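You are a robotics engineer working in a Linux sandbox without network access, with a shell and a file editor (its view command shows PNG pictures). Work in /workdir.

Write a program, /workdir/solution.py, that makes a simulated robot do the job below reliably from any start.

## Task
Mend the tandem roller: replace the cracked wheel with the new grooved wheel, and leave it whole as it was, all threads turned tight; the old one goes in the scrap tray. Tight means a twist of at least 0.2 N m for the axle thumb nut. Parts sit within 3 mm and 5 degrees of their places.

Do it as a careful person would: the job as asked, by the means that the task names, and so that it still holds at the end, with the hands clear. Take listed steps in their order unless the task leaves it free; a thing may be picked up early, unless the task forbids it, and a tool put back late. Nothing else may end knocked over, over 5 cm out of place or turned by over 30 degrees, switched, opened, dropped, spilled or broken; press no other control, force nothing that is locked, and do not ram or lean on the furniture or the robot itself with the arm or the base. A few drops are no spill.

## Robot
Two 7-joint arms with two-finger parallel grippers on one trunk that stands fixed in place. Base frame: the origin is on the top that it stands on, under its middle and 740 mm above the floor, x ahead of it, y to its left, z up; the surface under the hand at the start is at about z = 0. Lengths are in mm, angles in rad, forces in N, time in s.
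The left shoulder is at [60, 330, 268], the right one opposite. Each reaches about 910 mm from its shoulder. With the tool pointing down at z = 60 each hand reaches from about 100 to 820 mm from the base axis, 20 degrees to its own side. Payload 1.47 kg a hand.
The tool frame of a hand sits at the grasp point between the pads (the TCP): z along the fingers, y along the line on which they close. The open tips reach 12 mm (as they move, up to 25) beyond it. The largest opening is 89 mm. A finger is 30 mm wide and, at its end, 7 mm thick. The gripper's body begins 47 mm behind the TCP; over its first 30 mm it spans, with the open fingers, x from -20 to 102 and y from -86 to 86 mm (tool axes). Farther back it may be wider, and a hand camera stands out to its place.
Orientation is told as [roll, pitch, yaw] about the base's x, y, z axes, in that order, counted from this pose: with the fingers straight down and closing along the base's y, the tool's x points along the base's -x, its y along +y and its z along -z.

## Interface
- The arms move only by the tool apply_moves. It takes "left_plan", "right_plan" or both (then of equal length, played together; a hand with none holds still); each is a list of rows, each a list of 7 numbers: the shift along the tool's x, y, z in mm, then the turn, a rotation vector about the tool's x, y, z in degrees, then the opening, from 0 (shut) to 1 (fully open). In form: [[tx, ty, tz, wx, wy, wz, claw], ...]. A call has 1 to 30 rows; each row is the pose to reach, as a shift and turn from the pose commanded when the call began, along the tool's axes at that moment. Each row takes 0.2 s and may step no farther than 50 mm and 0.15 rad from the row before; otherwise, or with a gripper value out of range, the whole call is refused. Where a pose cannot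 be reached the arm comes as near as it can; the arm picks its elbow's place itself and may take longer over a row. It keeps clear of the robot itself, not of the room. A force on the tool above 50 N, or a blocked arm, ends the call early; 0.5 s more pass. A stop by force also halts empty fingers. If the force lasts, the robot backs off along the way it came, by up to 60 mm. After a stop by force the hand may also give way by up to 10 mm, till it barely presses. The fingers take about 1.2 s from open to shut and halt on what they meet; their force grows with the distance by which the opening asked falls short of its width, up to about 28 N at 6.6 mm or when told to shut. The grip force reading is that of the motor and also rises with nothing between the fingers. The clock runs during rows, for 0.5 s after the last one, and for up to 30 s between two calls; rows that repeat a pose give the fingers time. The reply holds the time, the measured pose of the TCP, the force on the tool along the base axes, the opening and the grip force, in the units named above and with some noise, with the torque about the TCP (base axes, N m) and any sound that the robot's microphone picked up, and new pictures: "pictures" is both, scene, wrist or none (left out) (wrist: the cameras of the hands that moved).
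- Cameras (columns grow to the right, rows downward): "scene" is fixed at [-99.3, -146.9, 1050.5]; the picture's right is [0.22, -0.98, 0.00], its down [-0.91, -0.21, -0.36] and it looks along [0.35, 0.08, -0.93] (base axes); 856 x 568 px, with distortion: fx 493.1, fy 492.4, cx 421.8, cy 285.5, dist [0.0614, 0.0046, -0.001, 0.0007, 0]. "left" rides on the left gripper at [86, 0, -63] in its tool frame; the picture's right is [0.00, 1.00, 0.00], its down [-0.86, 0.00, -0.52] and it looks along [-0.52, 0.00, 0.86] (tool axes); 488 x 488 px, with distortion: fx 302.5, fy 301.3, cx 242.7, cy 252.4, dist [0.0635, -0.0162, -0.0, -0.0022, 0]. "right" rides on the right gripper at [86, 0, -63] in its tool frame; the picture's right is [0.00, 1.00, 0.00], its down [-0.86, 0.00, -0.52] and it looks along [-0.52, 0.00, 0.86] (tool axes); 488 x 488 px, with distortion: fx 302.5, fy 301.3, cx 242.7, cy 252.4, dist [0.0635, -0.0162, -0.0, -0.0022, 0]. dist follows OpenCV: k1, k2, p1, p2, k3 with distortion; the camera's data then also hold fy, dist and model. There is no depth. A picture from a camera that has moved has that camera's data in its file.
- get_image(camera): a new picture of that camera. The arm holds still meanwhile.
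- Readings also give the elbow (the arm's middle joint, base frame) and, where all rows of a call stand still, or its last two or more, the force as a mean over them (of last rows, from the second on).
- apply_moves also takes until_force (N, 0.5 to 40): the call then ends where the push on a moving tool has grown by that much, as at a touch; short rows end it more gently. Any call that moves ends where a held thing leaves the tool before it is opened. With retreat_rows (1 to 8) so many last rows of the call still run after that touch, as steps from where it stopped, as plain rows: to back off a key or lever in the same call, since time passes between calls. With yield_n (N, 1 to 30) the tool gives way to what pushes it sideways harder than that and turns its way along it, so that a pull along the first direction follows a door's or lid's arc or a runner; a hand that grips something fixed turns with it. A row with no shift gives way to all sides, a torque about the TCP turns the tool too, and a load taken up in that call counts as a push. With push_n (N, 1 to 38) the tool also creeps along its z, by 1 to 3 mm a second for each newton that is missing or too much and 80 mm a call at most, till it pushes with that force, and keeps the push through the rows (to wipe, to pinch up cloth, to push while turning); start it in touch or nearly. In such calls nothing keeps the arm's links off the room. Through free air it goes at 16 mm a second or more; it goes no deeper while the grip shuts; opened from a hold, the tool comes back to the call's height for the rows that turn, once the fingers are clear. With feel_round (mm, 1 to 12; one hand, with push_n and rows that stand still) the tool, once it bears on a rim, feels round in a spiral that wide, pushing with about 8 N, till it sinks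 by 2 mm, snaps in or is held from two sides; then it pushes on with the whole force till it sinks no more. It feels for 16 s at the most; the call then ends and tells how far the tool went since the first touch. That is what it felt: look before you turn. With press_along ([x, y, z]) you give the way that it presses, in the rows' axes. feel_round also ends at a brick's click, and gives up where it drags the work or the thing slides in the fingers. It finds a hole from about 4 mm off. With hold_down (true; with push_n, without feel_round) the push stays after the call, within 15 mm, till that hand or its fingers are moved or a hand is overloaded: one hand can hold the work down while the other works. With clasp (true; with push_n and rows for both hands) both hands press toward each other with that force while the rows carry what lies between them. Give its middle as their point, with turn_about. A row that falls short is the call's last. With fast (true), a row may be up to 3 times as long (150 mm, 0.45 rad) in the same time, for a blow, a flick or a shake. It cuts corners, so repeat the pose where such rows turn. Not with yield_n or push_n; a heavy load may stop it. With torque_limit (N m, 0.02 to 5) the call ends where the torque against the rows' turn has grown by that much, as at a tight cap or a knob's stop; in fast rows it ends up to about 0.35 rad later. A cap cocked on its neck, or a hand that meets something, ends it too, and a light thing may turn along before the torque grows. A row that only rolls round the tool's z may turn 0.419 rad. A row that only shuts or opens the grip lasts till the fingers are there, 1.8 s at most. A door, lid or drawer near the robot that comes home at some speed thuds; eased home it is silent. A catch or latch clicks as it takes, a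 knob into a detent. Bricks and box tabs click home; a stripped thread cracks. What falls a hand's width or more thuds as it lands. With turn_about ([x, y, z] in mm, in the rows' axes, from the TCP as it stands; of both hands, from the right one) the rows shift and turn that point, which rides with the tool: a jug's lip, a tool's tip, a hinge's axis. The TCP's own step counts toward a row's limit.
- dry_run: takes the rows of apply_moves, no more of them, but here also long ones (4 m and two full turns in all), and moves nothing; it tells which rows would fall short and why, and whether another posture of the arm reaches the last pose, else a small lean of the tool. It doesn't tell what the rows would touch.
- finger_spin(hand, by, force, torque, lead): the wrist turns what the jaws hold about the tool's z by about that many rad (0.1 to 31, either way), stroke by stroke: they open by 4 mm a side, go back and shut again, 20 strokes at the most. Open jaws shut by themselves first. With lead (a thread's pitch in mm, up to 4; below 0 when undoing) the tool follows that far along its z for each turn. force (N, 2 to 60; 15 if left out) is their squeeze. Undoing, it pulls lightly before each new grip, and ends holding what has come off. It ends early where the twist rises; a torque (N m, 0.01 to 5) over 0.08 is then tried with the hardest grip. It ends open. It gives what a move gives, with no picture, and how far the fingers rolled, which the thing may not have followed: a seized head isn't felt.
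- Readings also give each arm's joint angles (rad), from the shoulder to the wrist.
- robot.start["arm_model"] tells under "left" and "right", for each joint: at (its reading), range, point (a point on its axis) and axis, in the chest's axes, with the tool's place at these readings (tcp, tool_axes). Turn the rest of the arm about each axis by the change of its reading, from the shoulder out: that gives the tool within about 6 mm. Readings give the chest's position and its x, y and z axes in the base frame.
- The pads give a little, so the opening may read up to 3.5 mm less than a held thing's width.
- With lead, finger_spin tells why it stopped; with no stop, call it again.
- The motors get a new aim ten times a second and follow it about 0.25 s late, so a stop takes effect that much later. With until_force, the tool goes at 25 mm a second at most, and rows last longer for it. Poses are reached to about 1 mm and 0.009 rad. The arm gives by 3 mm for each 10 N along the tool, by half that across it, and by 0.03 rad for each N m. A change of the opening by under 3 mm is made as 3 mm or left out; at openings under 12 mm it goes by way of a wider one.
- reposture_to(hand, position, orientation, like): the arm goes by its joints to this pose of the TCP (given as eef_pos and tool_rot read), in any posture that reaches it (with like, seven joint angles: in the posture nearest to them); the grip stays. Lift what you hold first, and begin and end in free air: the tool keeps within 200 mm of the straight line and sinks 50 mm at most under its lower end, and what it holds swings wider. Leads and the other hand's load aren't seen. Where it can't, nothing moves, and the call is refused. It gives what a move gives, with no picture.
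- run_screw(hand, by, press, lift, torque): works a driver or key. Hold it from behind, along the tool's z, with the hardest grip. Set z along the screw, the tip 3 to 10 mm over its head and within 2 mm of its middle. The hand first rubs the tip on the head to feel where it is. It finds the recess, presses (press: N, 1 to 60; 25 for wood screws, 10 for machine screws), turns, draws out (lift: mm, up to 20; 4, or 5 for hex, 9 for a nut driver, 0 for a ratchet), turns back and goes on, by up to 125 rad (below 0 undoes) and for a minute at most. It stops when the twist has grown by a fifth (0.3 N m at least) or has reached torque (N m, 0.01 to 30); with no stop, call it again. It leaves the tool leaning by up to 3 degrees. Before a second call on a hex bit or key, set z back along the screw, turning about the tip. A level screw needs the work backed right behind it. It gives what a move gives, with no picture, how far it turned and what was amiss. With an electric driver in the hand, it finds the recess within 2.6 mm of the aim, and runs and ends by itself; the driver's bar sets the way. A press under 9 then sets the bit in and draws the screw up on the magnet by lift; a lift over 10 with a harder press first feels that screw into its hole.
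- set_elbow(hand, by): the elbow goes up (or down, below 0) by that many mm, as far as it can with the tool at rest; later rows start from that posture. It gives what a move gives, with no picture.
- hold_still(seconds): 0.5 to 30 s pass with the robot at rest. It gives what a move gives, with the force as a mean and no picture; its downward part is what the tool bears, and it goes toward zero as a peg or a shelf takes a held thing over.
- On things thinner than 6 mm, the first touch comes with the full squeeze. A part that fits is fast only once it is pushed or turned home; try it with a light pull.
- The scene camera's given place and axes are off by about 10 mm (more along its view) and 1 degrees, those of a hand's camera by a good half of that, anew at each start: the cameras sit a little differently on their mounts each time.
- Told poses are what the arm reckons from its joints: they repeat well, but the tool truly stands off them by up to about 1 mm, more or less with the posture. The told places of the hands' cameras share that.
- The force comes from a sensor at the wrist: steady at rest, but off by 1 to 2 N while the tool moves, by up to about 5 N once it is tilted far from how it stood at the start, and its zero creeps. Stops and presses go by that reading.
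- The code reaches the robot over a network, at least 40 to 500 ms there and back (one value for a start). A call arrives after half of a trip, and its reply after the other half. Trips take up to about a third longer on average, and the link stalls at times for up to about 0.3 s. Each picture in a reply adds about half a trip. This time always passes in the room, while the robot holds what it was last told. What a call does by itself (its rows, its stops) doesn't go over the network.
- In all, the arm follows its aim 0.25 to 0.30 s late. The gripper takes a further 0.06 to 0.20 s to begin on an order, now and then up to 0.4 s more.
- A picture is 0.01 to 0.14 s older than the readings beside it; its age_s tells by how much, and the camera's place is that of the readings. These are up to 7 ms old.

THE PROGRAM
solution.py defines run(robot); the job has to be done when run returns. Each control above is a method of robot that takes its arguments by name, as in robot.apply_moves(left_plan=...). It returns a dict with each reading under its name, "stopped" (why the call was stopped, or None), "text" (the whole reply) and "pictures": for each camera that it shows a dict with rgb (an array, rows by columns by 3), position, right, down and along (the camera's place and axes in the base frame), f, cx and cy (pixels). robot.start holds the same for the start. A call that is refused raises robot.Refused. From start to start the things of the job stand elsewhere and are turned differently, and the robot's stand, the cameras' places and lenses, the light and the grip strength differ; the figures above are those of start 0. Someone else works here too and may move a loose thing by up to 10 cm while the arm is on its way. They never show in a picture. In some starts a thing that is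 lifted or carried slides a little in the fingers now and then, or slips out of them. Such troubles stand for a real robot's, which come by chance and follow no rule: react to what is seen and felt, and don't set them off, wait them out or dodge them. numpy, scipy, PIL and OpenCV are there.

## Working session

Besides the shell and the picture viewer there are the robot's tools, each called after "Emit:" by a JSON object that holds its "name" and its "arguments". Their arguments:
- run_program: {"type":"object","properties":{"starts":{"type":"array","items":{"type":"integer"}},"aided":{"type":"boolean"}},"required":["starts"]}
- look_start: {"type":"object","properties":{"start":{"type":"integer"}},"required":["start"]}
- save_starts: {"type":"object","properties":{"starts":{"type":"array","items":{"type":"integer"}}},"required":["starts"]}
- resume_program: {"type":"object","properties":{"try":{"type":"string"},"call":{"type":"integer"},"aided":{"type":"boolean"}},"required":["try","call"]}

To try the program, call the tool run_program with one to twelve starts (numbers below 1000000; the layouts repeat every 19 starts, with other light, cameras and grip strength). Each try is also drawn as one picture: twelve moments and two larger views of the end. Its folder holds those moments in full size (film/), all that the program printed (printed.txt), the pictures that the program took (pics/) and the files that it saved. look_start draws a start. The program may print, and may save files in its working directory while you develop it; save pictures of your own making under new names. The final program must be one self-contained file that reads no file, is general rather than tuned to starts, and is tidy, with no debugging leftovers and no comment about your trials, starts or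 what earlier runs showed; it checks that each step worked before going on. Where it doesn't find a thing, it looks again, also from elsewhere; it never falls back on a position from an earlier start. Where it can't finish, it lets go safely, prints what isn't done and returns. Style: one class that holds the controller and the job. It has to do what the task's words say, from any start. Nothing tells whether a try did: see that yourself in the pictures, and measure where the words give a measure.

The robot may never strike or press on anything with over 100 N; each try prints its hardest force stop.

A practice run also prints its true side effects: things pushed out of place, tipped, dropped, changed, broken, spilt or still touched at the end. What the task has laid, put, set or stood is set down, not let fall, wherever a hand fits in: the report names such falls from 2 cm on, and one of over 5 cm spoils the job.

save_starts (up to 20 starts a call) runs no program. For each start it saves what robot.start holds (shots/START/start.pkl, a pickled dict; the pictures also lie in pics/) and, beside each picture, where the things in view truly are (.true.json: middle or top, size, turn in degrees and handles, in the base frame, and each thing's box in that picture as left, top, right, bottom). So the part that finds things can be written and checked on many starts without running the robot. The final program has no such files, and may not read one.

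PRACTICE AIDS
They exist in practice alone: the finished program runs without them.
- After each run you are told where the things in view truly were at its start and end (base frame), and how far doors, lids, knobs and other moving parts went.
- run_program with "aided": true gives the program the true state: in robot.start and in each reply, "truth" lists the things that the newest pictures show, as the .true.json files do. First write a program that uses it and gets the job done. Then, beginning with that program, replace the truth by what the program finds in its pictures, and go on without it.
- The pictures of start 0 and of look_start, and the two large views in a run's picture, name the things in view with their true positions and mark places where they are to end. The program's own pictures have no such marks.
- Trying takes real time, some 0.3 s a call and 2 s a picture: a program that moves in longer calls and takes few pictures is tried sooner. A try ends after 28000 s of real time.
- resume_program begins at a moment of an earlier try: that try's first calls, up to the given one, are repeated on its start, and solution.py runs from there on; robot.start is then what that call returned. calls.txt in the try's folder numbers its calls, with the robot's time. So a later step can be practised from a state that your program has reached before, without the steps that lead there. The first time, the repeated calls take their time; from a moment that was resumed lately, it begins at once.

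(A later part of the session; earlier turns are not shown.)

View /workdir/v/m0.png

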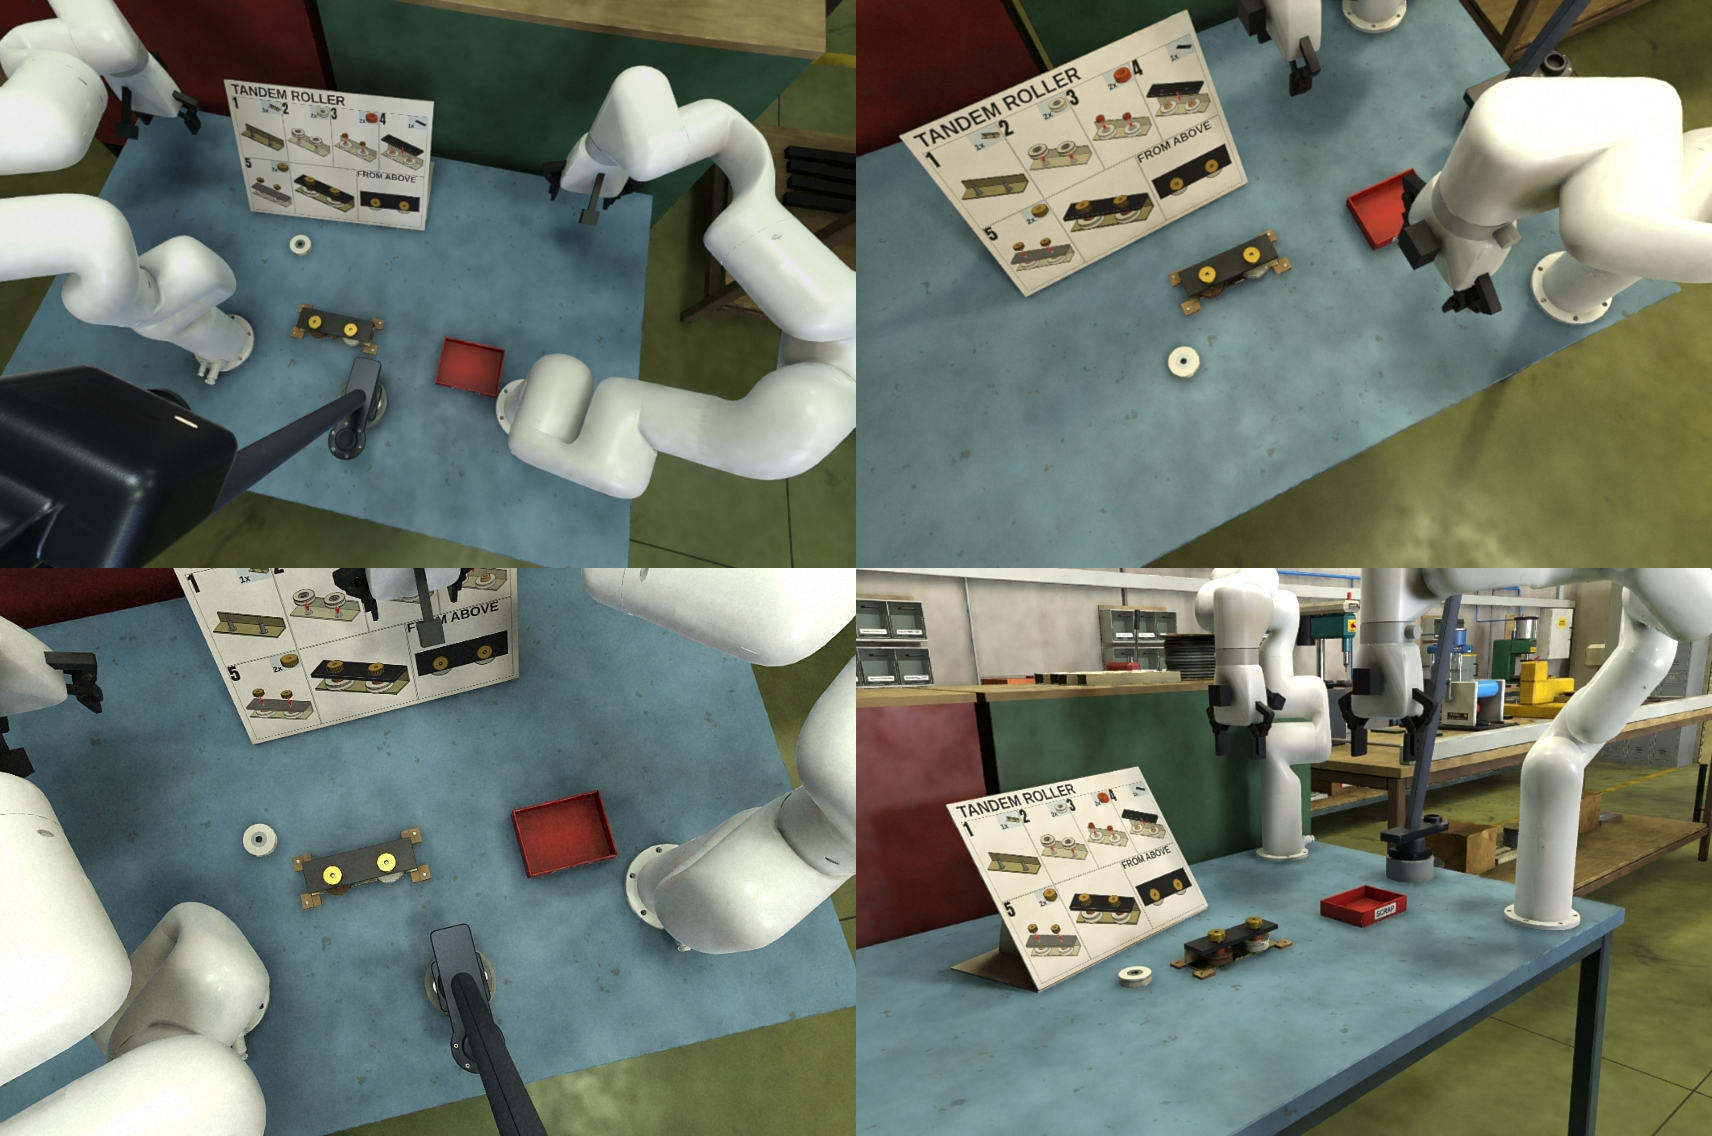

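View /workdir/v/m1.png

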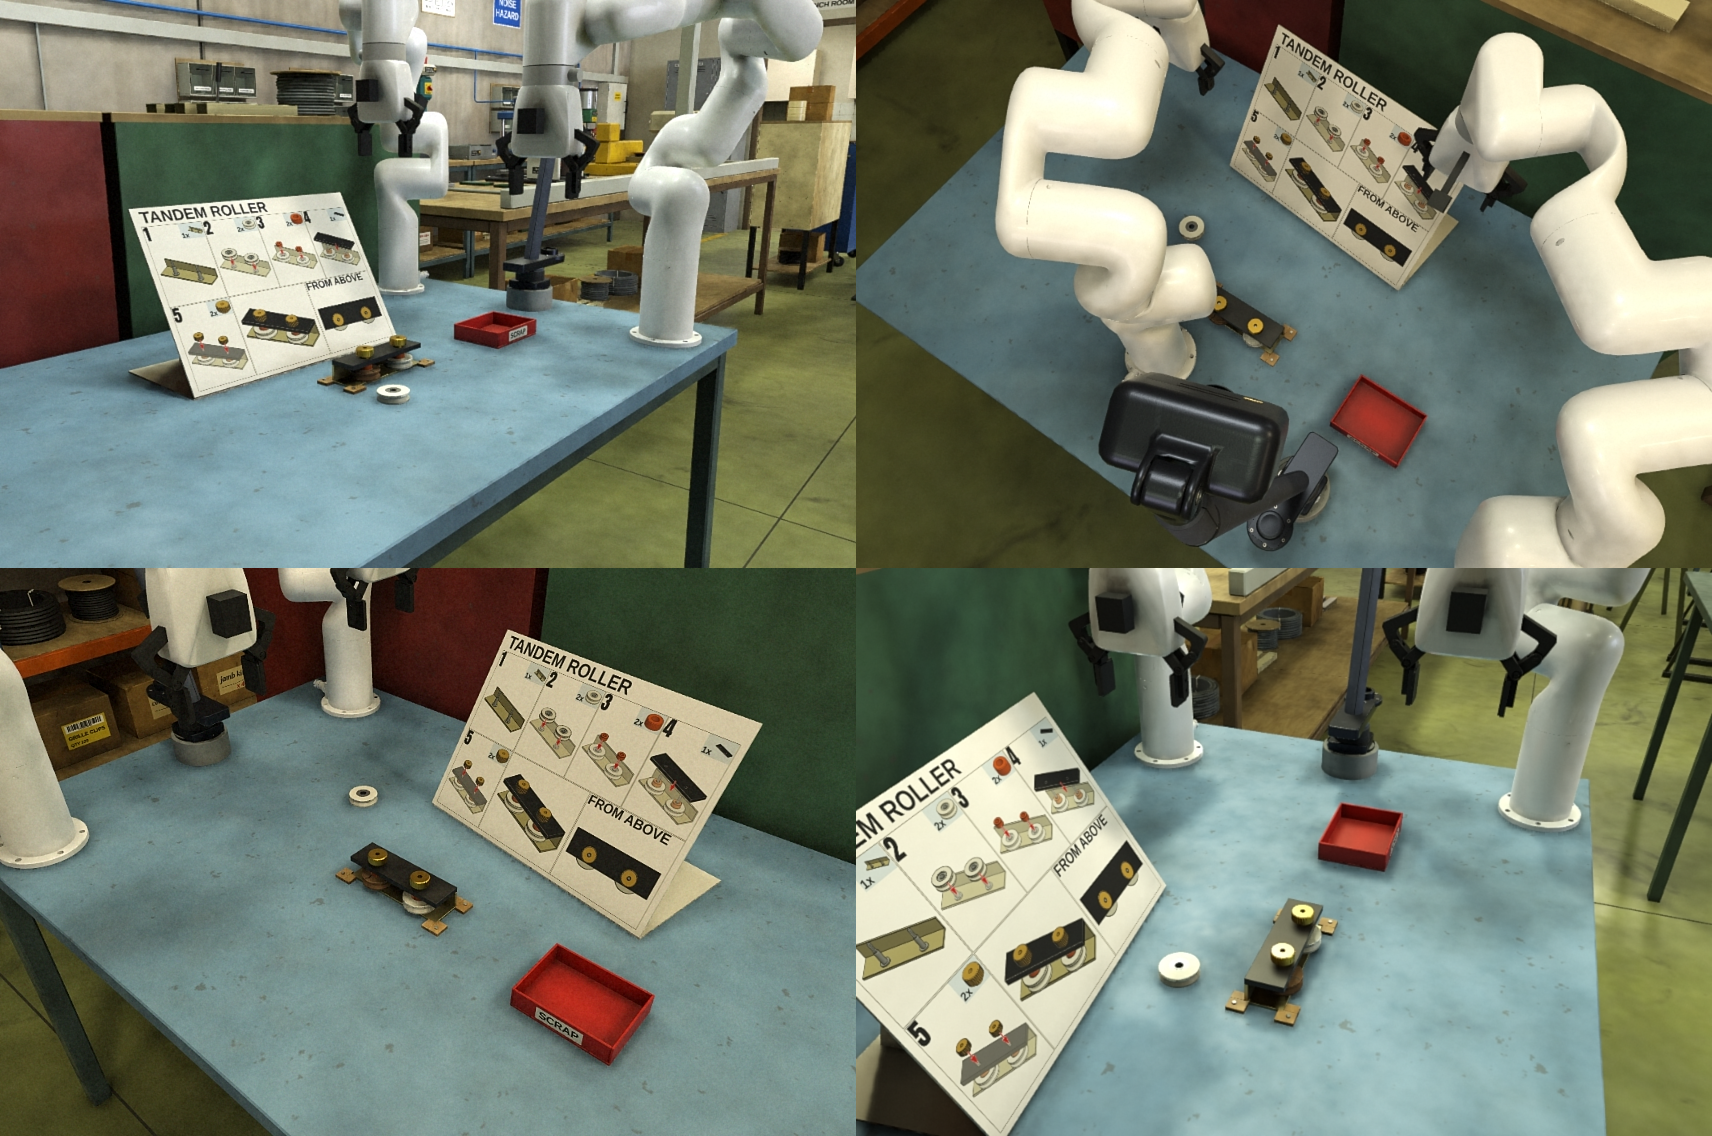

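View /workdir/v/m2.png

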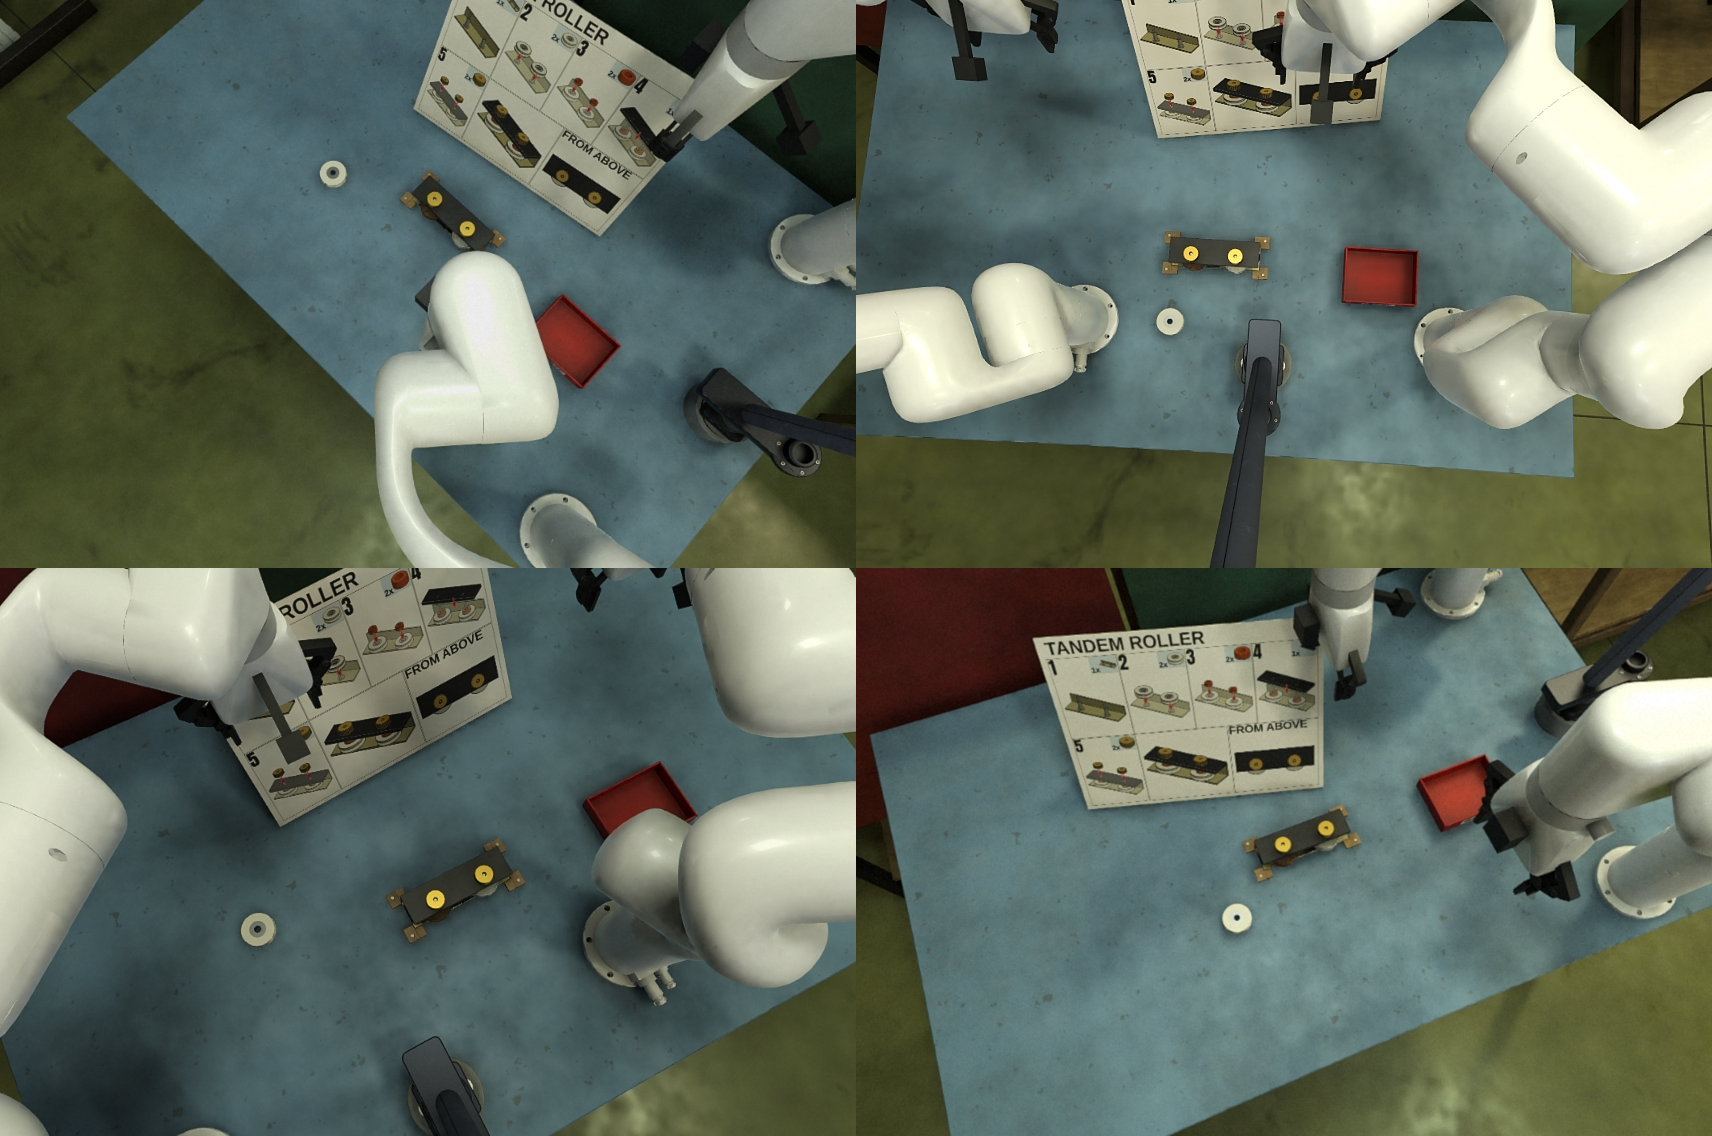

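View /workdir/v/m3.png

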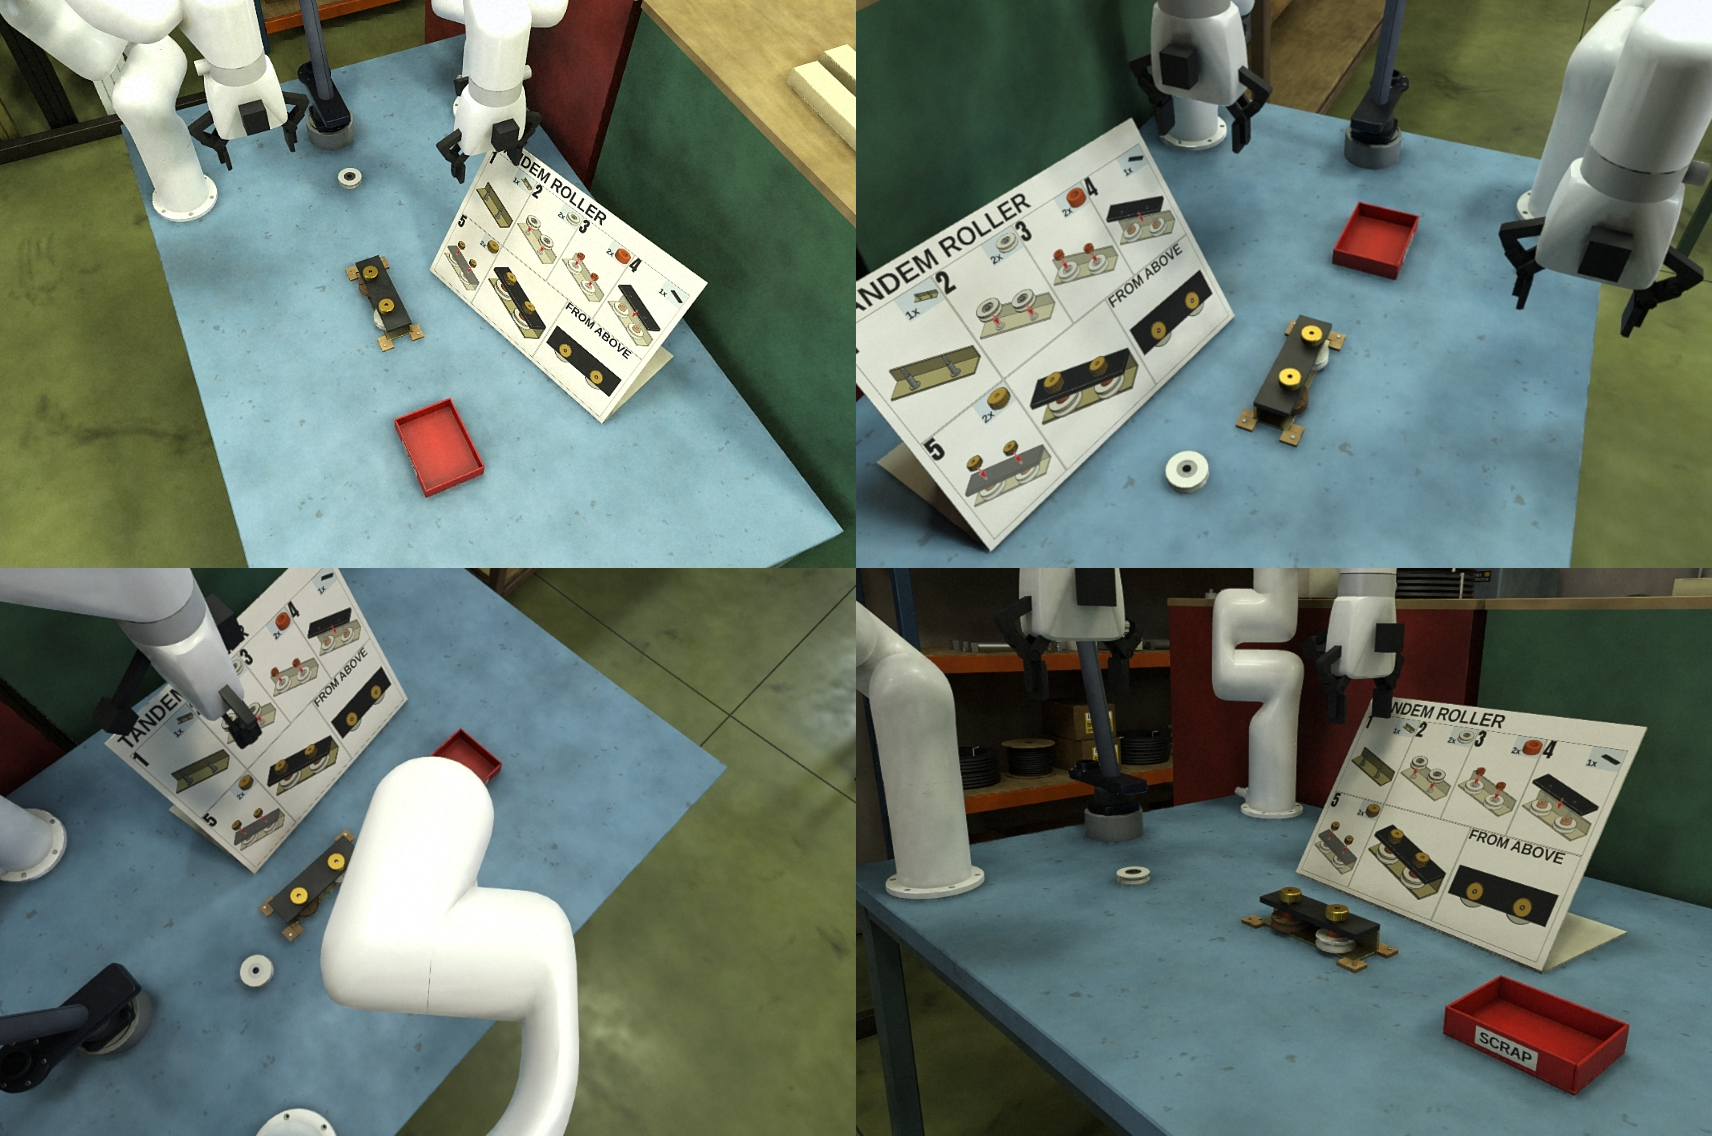

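View /workdir/v/m4.png

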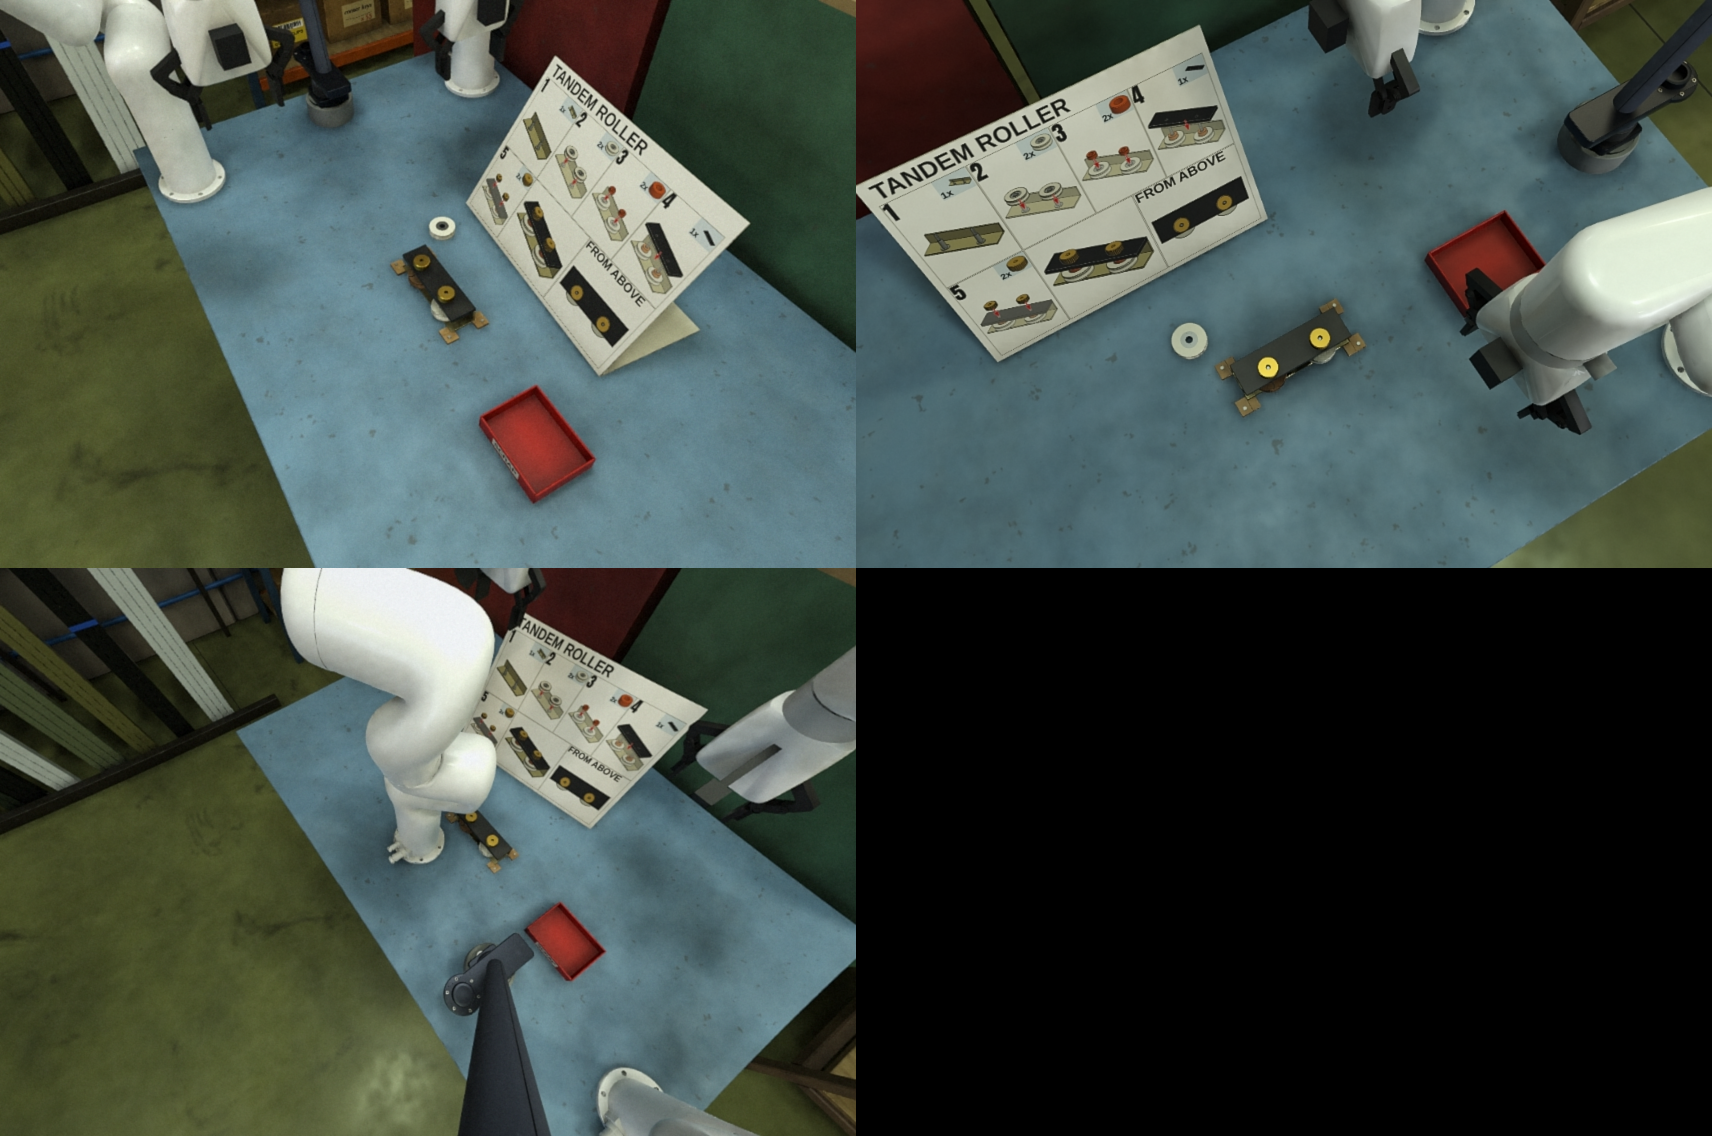

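```bash
cd /workdir; python3 -c "
import cv2,numpy as np
a=cv2.imread('shots/17/pics/000_scene.png')[20:370,0:420]
b=cv2.imread('shots/15/pics/000_scene.png')[300:420,370:560]
c=cv2.imread('shots/3/pics/000_scene.png')[330:430,290:450]
a=cv2.resize(a,None,fx=2.5,fy=2.5,interpolation=cv2.INTER_CUBIC)
b=cv2.resize(b,(665,420),interpolation=cv2.INTER_CUBIC)
c=cv2.resize(c,(665,455),interpolation=cv2.INTER_CUBIC)
b=np.clip(b*1.6,0,255).astype(np.uint8)
cv2.imwrite('v/a.png',np.hstack([a,np.vstack([b,c])]))
"
```

```text
(no output)
```

View /workdir/v/a.png

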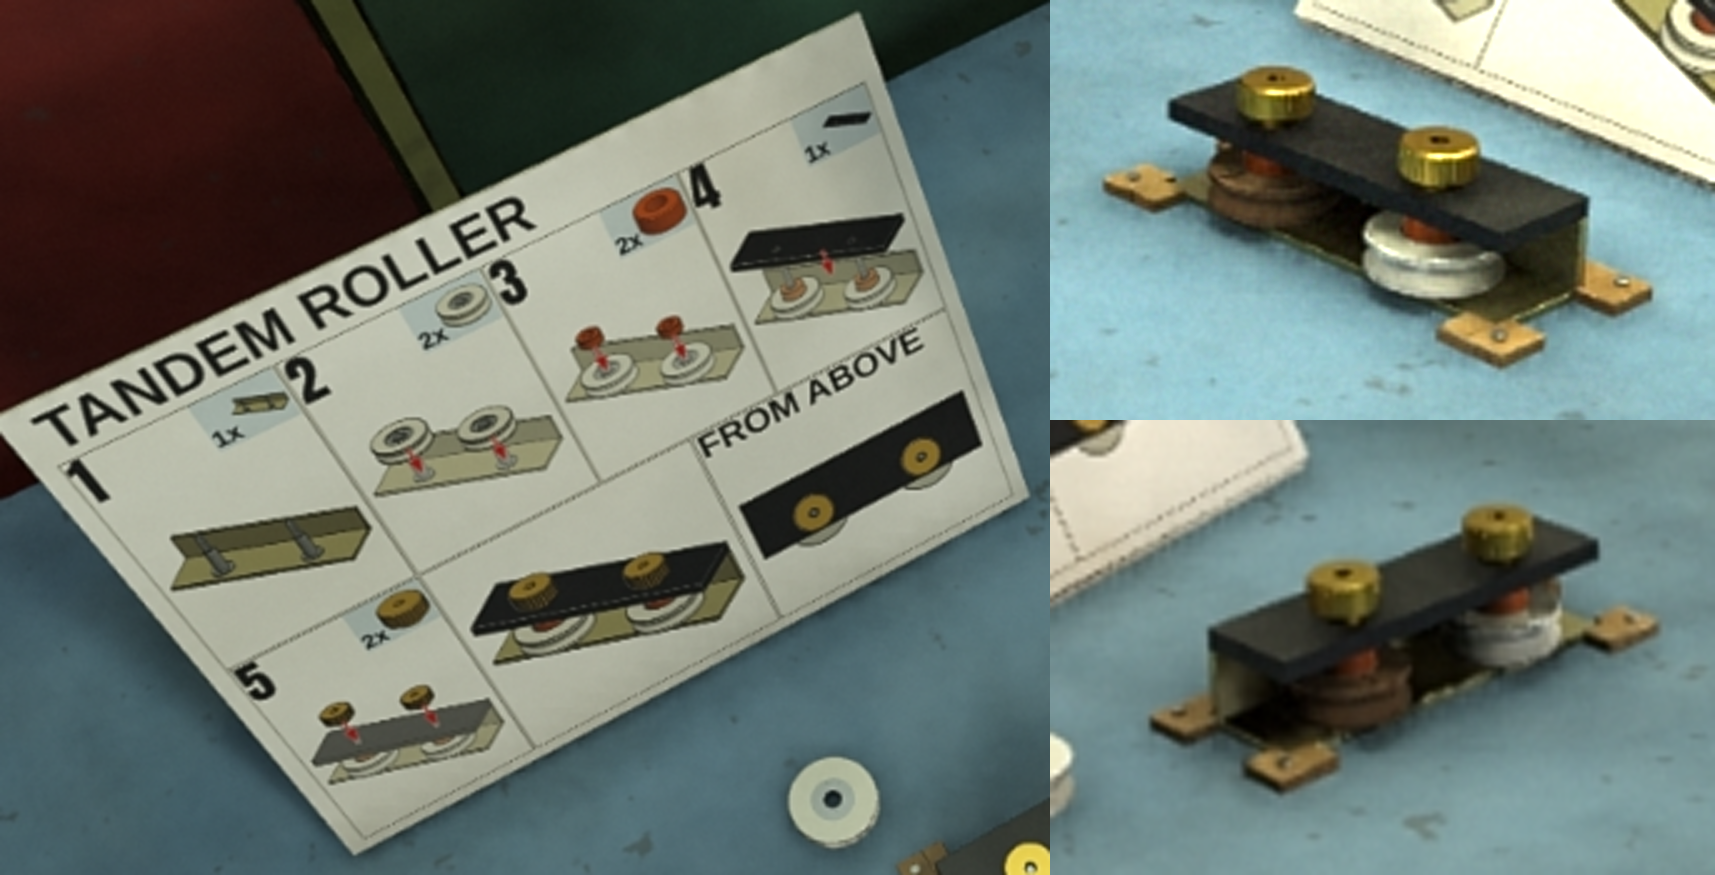

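```bash
cd /workdir; python3 -c "
import json,pickle
for s in range(19):
    st=pickle.load(open(f'shots/{s}/start.pkl','rb'))
    p=st['pictures']['left']
    print(s,st['left_joint angles'],st['right_joint angles'],st['left_tool_rot'],st['right_tool_rot'],p['rgb'].shape[:2],p['f'],p['cx'],p['cy'],st['chest position'])
"
python3 -c "
import cv2,numpy as np
ims=[cv2.resize(cv2.imread(f'/workdir/shots/{s}/pics/000_{h}.png'),(280,280)) for s in range(9) for h in ('left','right')]
cv2.imwrite('/workdir/v/a.png',np.vstack([np.hstack(ims[i*6:i*6+6]) for i in range(3)]))
"
```

```text
0 [-0.853, -0.284, 0.429, 2.262, 0.129, 1.145, 2.648] [1.36, -0.852, -1.047, 2.274, -0.719, 1.431, -2.512] [0.0, 0.0, 0.0] [0.0, 0.0, 0.0] (488, 488) 302.5 242.7 252.4 [-0.0, 0.1, 267.8]
1 [1.134, -0.777, -0.66, 2.272, -0.445, 1.534, -2.496] [0.761, -0.236, -0.093, 2.115, -0.023, 1.258, -2.463] [0.002, 0.0, -0.001] [0.0, 0.0, 0.0] (488, 488) 302.5 242.7 252.4 [0.1, -0.0, 268.1]
2 [-0.7, -0.569, 0.454, 2.269, 0.243, 1.4, 2.791] [0.461, 0.059, 0.159, 1.923, -0.01, 1.159, -2.519] [0.0, 0.0, 0.002] [0.0, 0.0, 0.0] (488, 488) 302.5 242.7 252.4 [0.1, -0.1, 268.0]
3 [1.138, -0.588, -0.646, 2.159, -0.342, 1.478, -2.531] [0.948, -0.33, -0.286, 2.15, -0.096, 1.309, -2.443] [0.0, 0.0, 0.0] [0.0, -0.001, 0.002] (488, 488) 302.5 242.7 252.4 [-0.0, -0.0, 268.2]
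4 [0.714, -0.532, -0.384, 2.3, -0.195, 1.346, -2.717] [0.707, -0.225, -0.037, 1.934, -0.009, 1.433, -2.47] [0.0, 0.0, 0.0] [0.0, 0.0, 0.0] (488, 488) 302.5 242.7 252.4 [0.0, -0.0, 268.0]
5 [-0.768, -0.34, 0.272, 2.147, 0.094, 1.323, 2.608] [0.567, 0.201, 0.176, 1.574, -0.037, 1.37, -2.395] [0.0, -0.002, -0.002] [0.0, 0.0, 0.0] (488, 488) 302.5 242.7 252.4 [0.1, 0.1, 268.1]
6 [0.691, -0.279, -0.051, 2.053, -0.014, 1.368, -2.496] [1.395, -0.581, -0.819, 2.14, -0.415, 1.435, -2.419] [0.0, 0.0, 0.002] [0.0, 0.0, 0.002] (488, 488) 302.5 242.7 252.4 [0.1, 0.0, 267.9]
7 [0.648, -0.347, -0.251, 2.147, -0.087, 1.332, -2.712] [1.44, -0.424, -0.887, 2.157, -0.339, 1.278, -2.443] [0.0, 0.0, 0.0] [0.002, 0.0, 0.002] (488, 488) 302.5 242.7 252.4 [-0.1, 0.0, 268.0]
8 [1.342, -0.719, -0.822, 2.29, -0.511, 1.412, -2.393] [1.049, -0.426, -0.38, 2.087, -0.155, 1.454, -2.426] [0.002, 0.002, 0.0] [0.0, 0.0, 0.0] (488, 488) 302.5 242.7 252.4 [-0.1, -0.2, 268.1]
9 [1.152, -0.764, -0.86, 2.164, -0.553, 1.541, -2.67] [0.616, -0.176, 0.072, 1.946, 0.014, 1.372, -2.456] [0.0, 0.0, 0.001] [0.0, 0.0, -0.002] (488, 488) 302.5 242.7 252.4 [-0.1, -0.1, 268.0]
10 [0.536, 0.197, 0.208, 1.599, -0.042, 1.349, -2.393] [-1.133, -0.339, 0.689, 2.162, 0.223, 1.25, 2.599] [0.0, 0.0, 0.0] [-0.002, -0.002, 0.0] (488, 488) 302.5 242.7 252.4 [-0.1, 0.1, 267.9]
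11 [0.888, -0.599, -0.51, 2.272, -0.283, 1.415, -2.641] [0.442, -0.054, 0.098, 2.011, 0.005, 1.185, -2.604] [0.002, 0.0, -0.002] [0.0, 0.0, 0.0] (488, 488) 302.5 242.7 252.4 [0.1, -0.1, 267.9]
12 [0.812, -0.164, -0.311, 2.049, -0.052, 1.248, -2.616] [1.086, -0.67, -0.44, 2.227, -0.269, 1.538, -2.403] [0.0, 0.0, 0.005] [0.0, 0.0, 0.002] (488, 488) 302.5 242.7 252.4 [0.1, 0.0, 268.1]
13 [1.78, -0.623, -1.517, 1.909, -0.644, 1.328, -2.686] [0.532, -0.087, -0.009, 1.998, -0.002, 1.23, -2.618] [0.0, 0.0, 0.0] [0.0, 0.0, -0.002] (488, 488) 302.5 242.7 252.4 [0.1, -0.1, 268.1]
14 [0.698, -0.213, -0.021, 1.962, -0.003, 1.395, -2.464] [1.262, -0.784, -0.717, 2.22, -0.482, 1.567, -2.431] [0.0, 0.002, 0.0] [0.0, 0.0, 0.001] (488, 488) 302.5 242.7 252.4 [-0.1, -0.0, 268.1]
15 [0.744, -0.14, -0.25, 2.112, -0.037, 1.164, -2.628] [1.258, -0.801, -0.738, 2.281, -0.506, 1.518, -2.423] [0.0, 0.0, 0.002] [0.0, -0.002, 0.002] (488, 488) 302.5 242.7 252.4 [0.1, -0.1, 268.1]
16 [0.784, -0.302, -0.143, 2.159, -0.044, 1.283, -2.482] [1.311, -0.735, -0.719, 2.124, -0.461, 1.611, -2.426] [0.0, 0.0, 0.0] [-0.003, -0.002, 0.0] (488, 488) 302.5 242.7 252.4 [0.0, 0.1, 268.1]
17 [0.644, -0.41, -0.297, 2.313, -0.124, 1.225, -2.73] [0.841, -0.321, -0.194, 2.068, -0.061, 1.389, -2.473] [0.0, -0.002, 0.0] [0.0, 0.0, -0.002] (488, 488) 302.5 242.7 252.4 [-0.0, 0.1, 268.0]
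18 [-0.777, -0.375, 0.213, 2.119, 0.079, 1.391, 2.548] [0.754, 0.031, 0.075, 1.801, -0.002, 1.309, -2.313] [0.0, 0.0, 0.0] [0.0, 0.0, 0.0] (488, 488) 302.5 242.7 252.4 [0.1, 0.1, 267.9]
```

View /workdir/v/a.png

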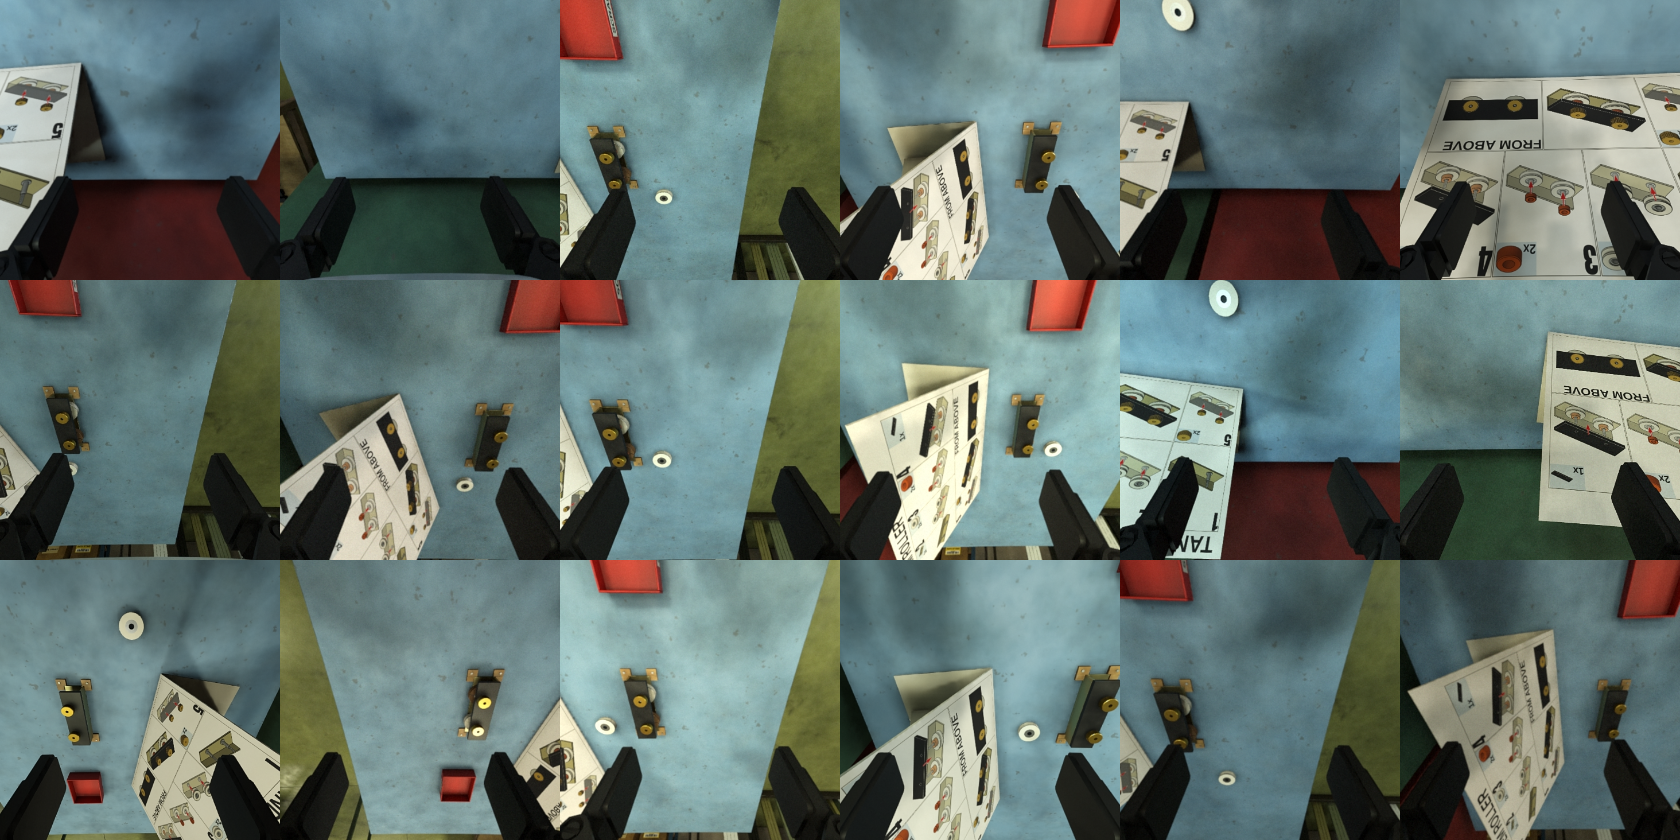

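```bash
mkdir -p /workdir/dev; cd /workdir/dev; cat > base.py <<'EOF'
import numpy as np, pickle, time
from scipy.spatial.transform import Rotation as Rot
R0=np.diag([-1.,1.,-1.])
def Rz(a): return Rot.from_euler('z',a,degrees=True).as_matrix()
def down(yaw,tilt=0): return Rz(yaw)@R0@Rot.from_euler('y',tilt,degrees=True).as_matrix()
class B:
    def __init__(s,robot):
        s.r=robot; s.last=robot.start; s.claw={'left':1.,'right':1.}; s.n=0; s.model=robot.start.get('arm_model')
        for h in s.claw: s.claw[h]=min(1,s.last[h+'_width']/88.9)
    def pose(s,h):
        return np.array(s.last[h+'_eef_pos'],float), Rot.from_euler('xyz',s.last[h+'_tool_rot']).as_matrix()@R0
    def got(s,rep,tag=''):
        if 'left_eef_pos' in rep: s.last=rep
        return rep
    def show(s,h,tag=''):
        l=s.last
        print(tag,'t',l['clock'],l[h+'_eef_pos'],l[h+'_tool_rot'],'F',l[h+'_force'],'T',l[h+'_ft_torque'],'w',l[h+'_width'],'g',l[h+'_grasp_force'],'q',l[h+'_joint angles'],'stop',l.get('stopped'))
    def rows(s,h,p,R=None,claw=None,step=30,ang=0.14,hold=0):
        p0,Ra=s.pose(h)
        if R is None: R=Ra
        d=Ra.T@(np.array(p,float)-p0); w=Rot.from_matrix(Ra.T@R).as_rotvec()
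        n=max(1,int(np.ceil(max(np.linalg.norm(d)/step,np.linalg.norm(w)/ang))))
        c=s.claw[h] if claw is None else claw
        rows=[[*(d*k/n),*np.degrees(w*k/n),c] for k in range(1,n+1)]
        rows+= [rows[-1]]*hold
        return [[float(v) for v in r] for r in rows]
    def go(s,h,p,R=None,claw=None,step=30,hold=1,**kw):
        if R is None: R=s.pose(h)[1]
        while True:
            rows=s.rows(h,p,R,claw,step,hold=hold)
            if claw is not None: s.claw[h]=claw
            rep=s.got(s.r.apply_moves(**{h+'_plan':rows[:30]},**kw))
            if len(rows)<=30 or rep['stopped']: return rep
    def grip(s,h,c,**kw):
        s.claw[h]=c
        return s.got(s.r.apply_moves(**{h+'_plan':[[0,0,0,0,0,0,c]]*3},**kw))
    def snap(s,h,tag):
        rep=s.r.get_image(camera=h); s.got(rep)
        pickle.dump({k:v for k,v in rep.items()},open(f'snap_{s.n:03d}_{tag}.pkl','wb')); s.n+=1
        return rep
    def repose(s,h,p,R,like=None):
        kw={} if like is None else {'like':[float(v) for v in like]}
        return s.got(s.r.reposture_to(hand=h,position=[float(v) for v in p],orientation=[float(v) for v in Rot.from_matrix(R@R0.T).as_euler('xyz')],**kw))
EOF
cat > e1.py <<'EOF'
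def run(robot):
    b=B(robot); h='left'
    print([m for m in dir(robot) if not m.startswith('_')])
    rep=robot.dry_run(left_plan=b.rows(h,[550,100,200],down(-90),step=1000,ang=10)); print(rep)
    rep=robot.dry_run(left_plan=b.rows(h,[950,100,200],down(0),step=1000,ang=10)); print(rep)
    rep=robot.dry_run(left_plan=b.rows(h,[130,300,40],down(0),step=200,ang=10)); print(rep)
    rep=b.repose(h,[450,200,300],down(-90)); print(rep['text'])
    for k,(p,yaw) in enumerate([([550,65,200],-90),([550,65,120],-90),([589,65,85],-90),([589,65,85],-45),([589,65,85],0),([589,65,85],-135),([589,65,85],-180),([550,20,120],-90),([511,65,85],-90)]):
        b.go(h,p,down(yaw)); b.show(h,k)
        rep=b.snap(h,'v')
        if k==0: print({a:v for a,v in rep.items() if a!='pictures'})
    b.go(h,[450,200,100],down(-90))
    for c in (0.7,0.55,0.3,0.0):
        rep=b.grip(h,c); b.show(h,c); b.snap(h,'g')
    for c in (0.0,0.25,0.3,0.55,0.7,1.0):
        b.grip(h,c)
        b.go(h,[450,200,32],down(-90)); b.show(h,'above')
        rep=b.go(h,[450,200,0],down(-90),until_force=4,step=2); b.show(h,('touch',c))
        if c==0: print(rep['text'])
        b.go(h,[450,200,40],down(-90))
    b.go(h,[450,200,200],down(-90))
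EOF
cat base.py e1.py > ../solution.py
```

```text
(no output)
```

Emit:
{"name": "run_program", "arguments": {"starts": [1], "aided": true}}

```text
start 1: the program ran to its end; ended at 72 s after 56 calls; force stops 0; side effects: none; picture: runs/002_start1/film.png
truly, at the start (base frame, mm): grooved wheel middle [679.0, 167.0, 7.0], turned 22.0 degrees; grooved wheel middle [511.0, 65.0, 13.0], turned 180.0 degrees; carriage cover middle [550.0, 57.0, 34.0], turned 180.0 degrees; axle thumb nut middle [589.0, 65.0, 45.0], turned 180.0 degrees; axle thumb nut middle [511.0, 65.0, 45.0], turned 180.0 degrees; cracked wheel middle [589.0, 65.0, 13.0], turned 180.0 degrees; scrap tray top [250.0, 80.0, 4.0], turned 180.0 degrees; scrap tray middle [250.0, 80.0, 15.0], turned 180.0 degrees; tandem roller carriage middle [550.0, 57.0, 24.0], turned 180.0 degrees; leaflet middle [667.0, -162.0, 133.0], turned -175.0 degrees
truly, at the end (base frame, mm): grooved wheel middle [679.0, 167.0, 7.0], turned 22.0 degrees; spacer collar middle [589.0, 65.0, 25.0], turned 180.0 degrees; grooved wheel middle [511.0, 65.0, 13.0], turned 180.0 degrees; spacer collar middle [511.0, 65.0, 25.0], turned 180.0 degrees; carriage cover middle [550.0, 57.0, 34.0], turned 180.0 degrees; axle thumb nut middle [589.0, 65.0, 45.0], turned 180.0 degrees; axle thumb nut middle [511.0, 65.0, 45.0], turned 180.0 degrees; cracked wheel middle [589.0, 65.0, 13.0], turned 180.0 degrees; scrap tray top [250.0, 80.0, 4.0], turned 180.0 degrees; tandem roller carriage middle [550.0, 57.0, 24.0], turned 180.0 degrees; scrap tray middle [250.0, 80.0, 15.0], turned 180.0 degrees; leaflet middle [667.0, -162.0, 133.0], turned -175.0 degrees
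 -0.2] T [-0.01, 0.01, 0.02] w 22.1 g 0.1 q [-1.637, -0.487, 2.005, 2.416, 0.775, 0.663, 1.332] stop None
('touch', 0.25) t 45.5 [450.6, 199.7, 24.9] [-0.003, -0.005, -1.569] F [0.1, 0.2, 0.5] T [-0.01, 0.01, -0.01] w 22.1 g 0.1 q [-1.667, -0.508, 2.042, 2.409, 0.806, 0.653, 1.311] stop stopped in row 6 (left hand): the force on the tool changed by as much as was asked; the commanded pose now lies on the row's line, as far along as the tool got
above t 48.9 [450.2, 200.0, 32.0] [0.002, 0.004, -1.569] F [0.0, 0.3, -0.3] T [-0.03, 0.01, 0.0] w 26.7 g 0.1 q [-1.625, -0.497, 2.0, 2.416, 0.78, 0.66, 1.335] stop None
('touch', 0.3) t 50.6 [450.4, 199.7, 24.6] [0.002, 0.002, -1.569] F [0.0, -0.1, 0.6] T [-0.03, 0.01, 0.0] w 26.7 g 0.1 q [-1.655, -0.515, 2.037, 2.41, 0.81, 0.649, 1.314] stop stopped in row 6 (left hand): the force on the tool changed by as much as was asked; the commanded pose now lies on the row's line, as far along as the tool got
above t 54.4 [450.2, 199.6, 32.4] [0.002, 0.002, -1.569] F [-0.2, 0.2, -0.2] T [-0.02, -0.02, 0.0] w 48.8 g 0.1 q [-1.621, -0.501, 1.995, 2.414, 0.785, 0.663, 1.332] stop None
('touch', 0.55) t 56.5 [450.0, 199.5, 22.4] [0.0, 0.002, -1.569] F [-0.2, 0.1, 0.5] T [-0.03, 0.0, 0.0] w 48.8 g 0.5 q [-1.658, -0.524, 2.04, 2.41, 0.824, 0.649, 1.306] stop stopped in row 7 (left hand): the force on the tool changed by as much as was asked; the commanded pose now lies on the row's line, as far along as the tool got
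above t 60.0 [451.0, 199.8, 32.7] [-0.002, -0.005, -1.569] F [0.0, 0.1, -0.1] T [-0.01, 0.0, 0.01] w 62.0 g 0.0 q [-1.628, -0.503, 1.995, 2.409, 0.794, 0.674, 1.319] stop None
('touch', 0.7) t 62.4 [450.8, 200.3, 20.0] [-0.002, -0.005, -1.569] F [-0.2, 0.0, 0.9] T [0.01, -0.01, -0.01] w 62.0 g 0.0 q [-1.672, -0.531, 2.051, 2.405, 0.843, 0.654, 1.286] stop stopped in row 9 (left hand): the force on the tool changed by as much as was asked; the commanded pose now lies on the row's line, as far along as the tool got
above t 66.2 [450.3, 200.3, 32.8] [0.002, 0.003, -1.569] F [-0.2, 0.0, -0.1] T [0.01, -0.03, 0.02] w 88.8 g 0.1 q [-1.613, -0.511, 1.984, 2.412, 0.798, 0.672, 1.321] stop None
('touch', 1.0) t 69.3 [450.4, 199.2, 11.9] [0.002, 0.002, -1.569] F [0.2, -0.2, 0.4] T [0.0, 0.03, 0.02] w 88.8 g 0.0 q [-1.688, -0.559, 2.08, 2.402, 0.878, 0.642, 1.271] stop stopped in row 13 (left hand): the force on the tool changed by as much as was asked; the commanded pose now lies on the row's line, as far along as the tool got
```

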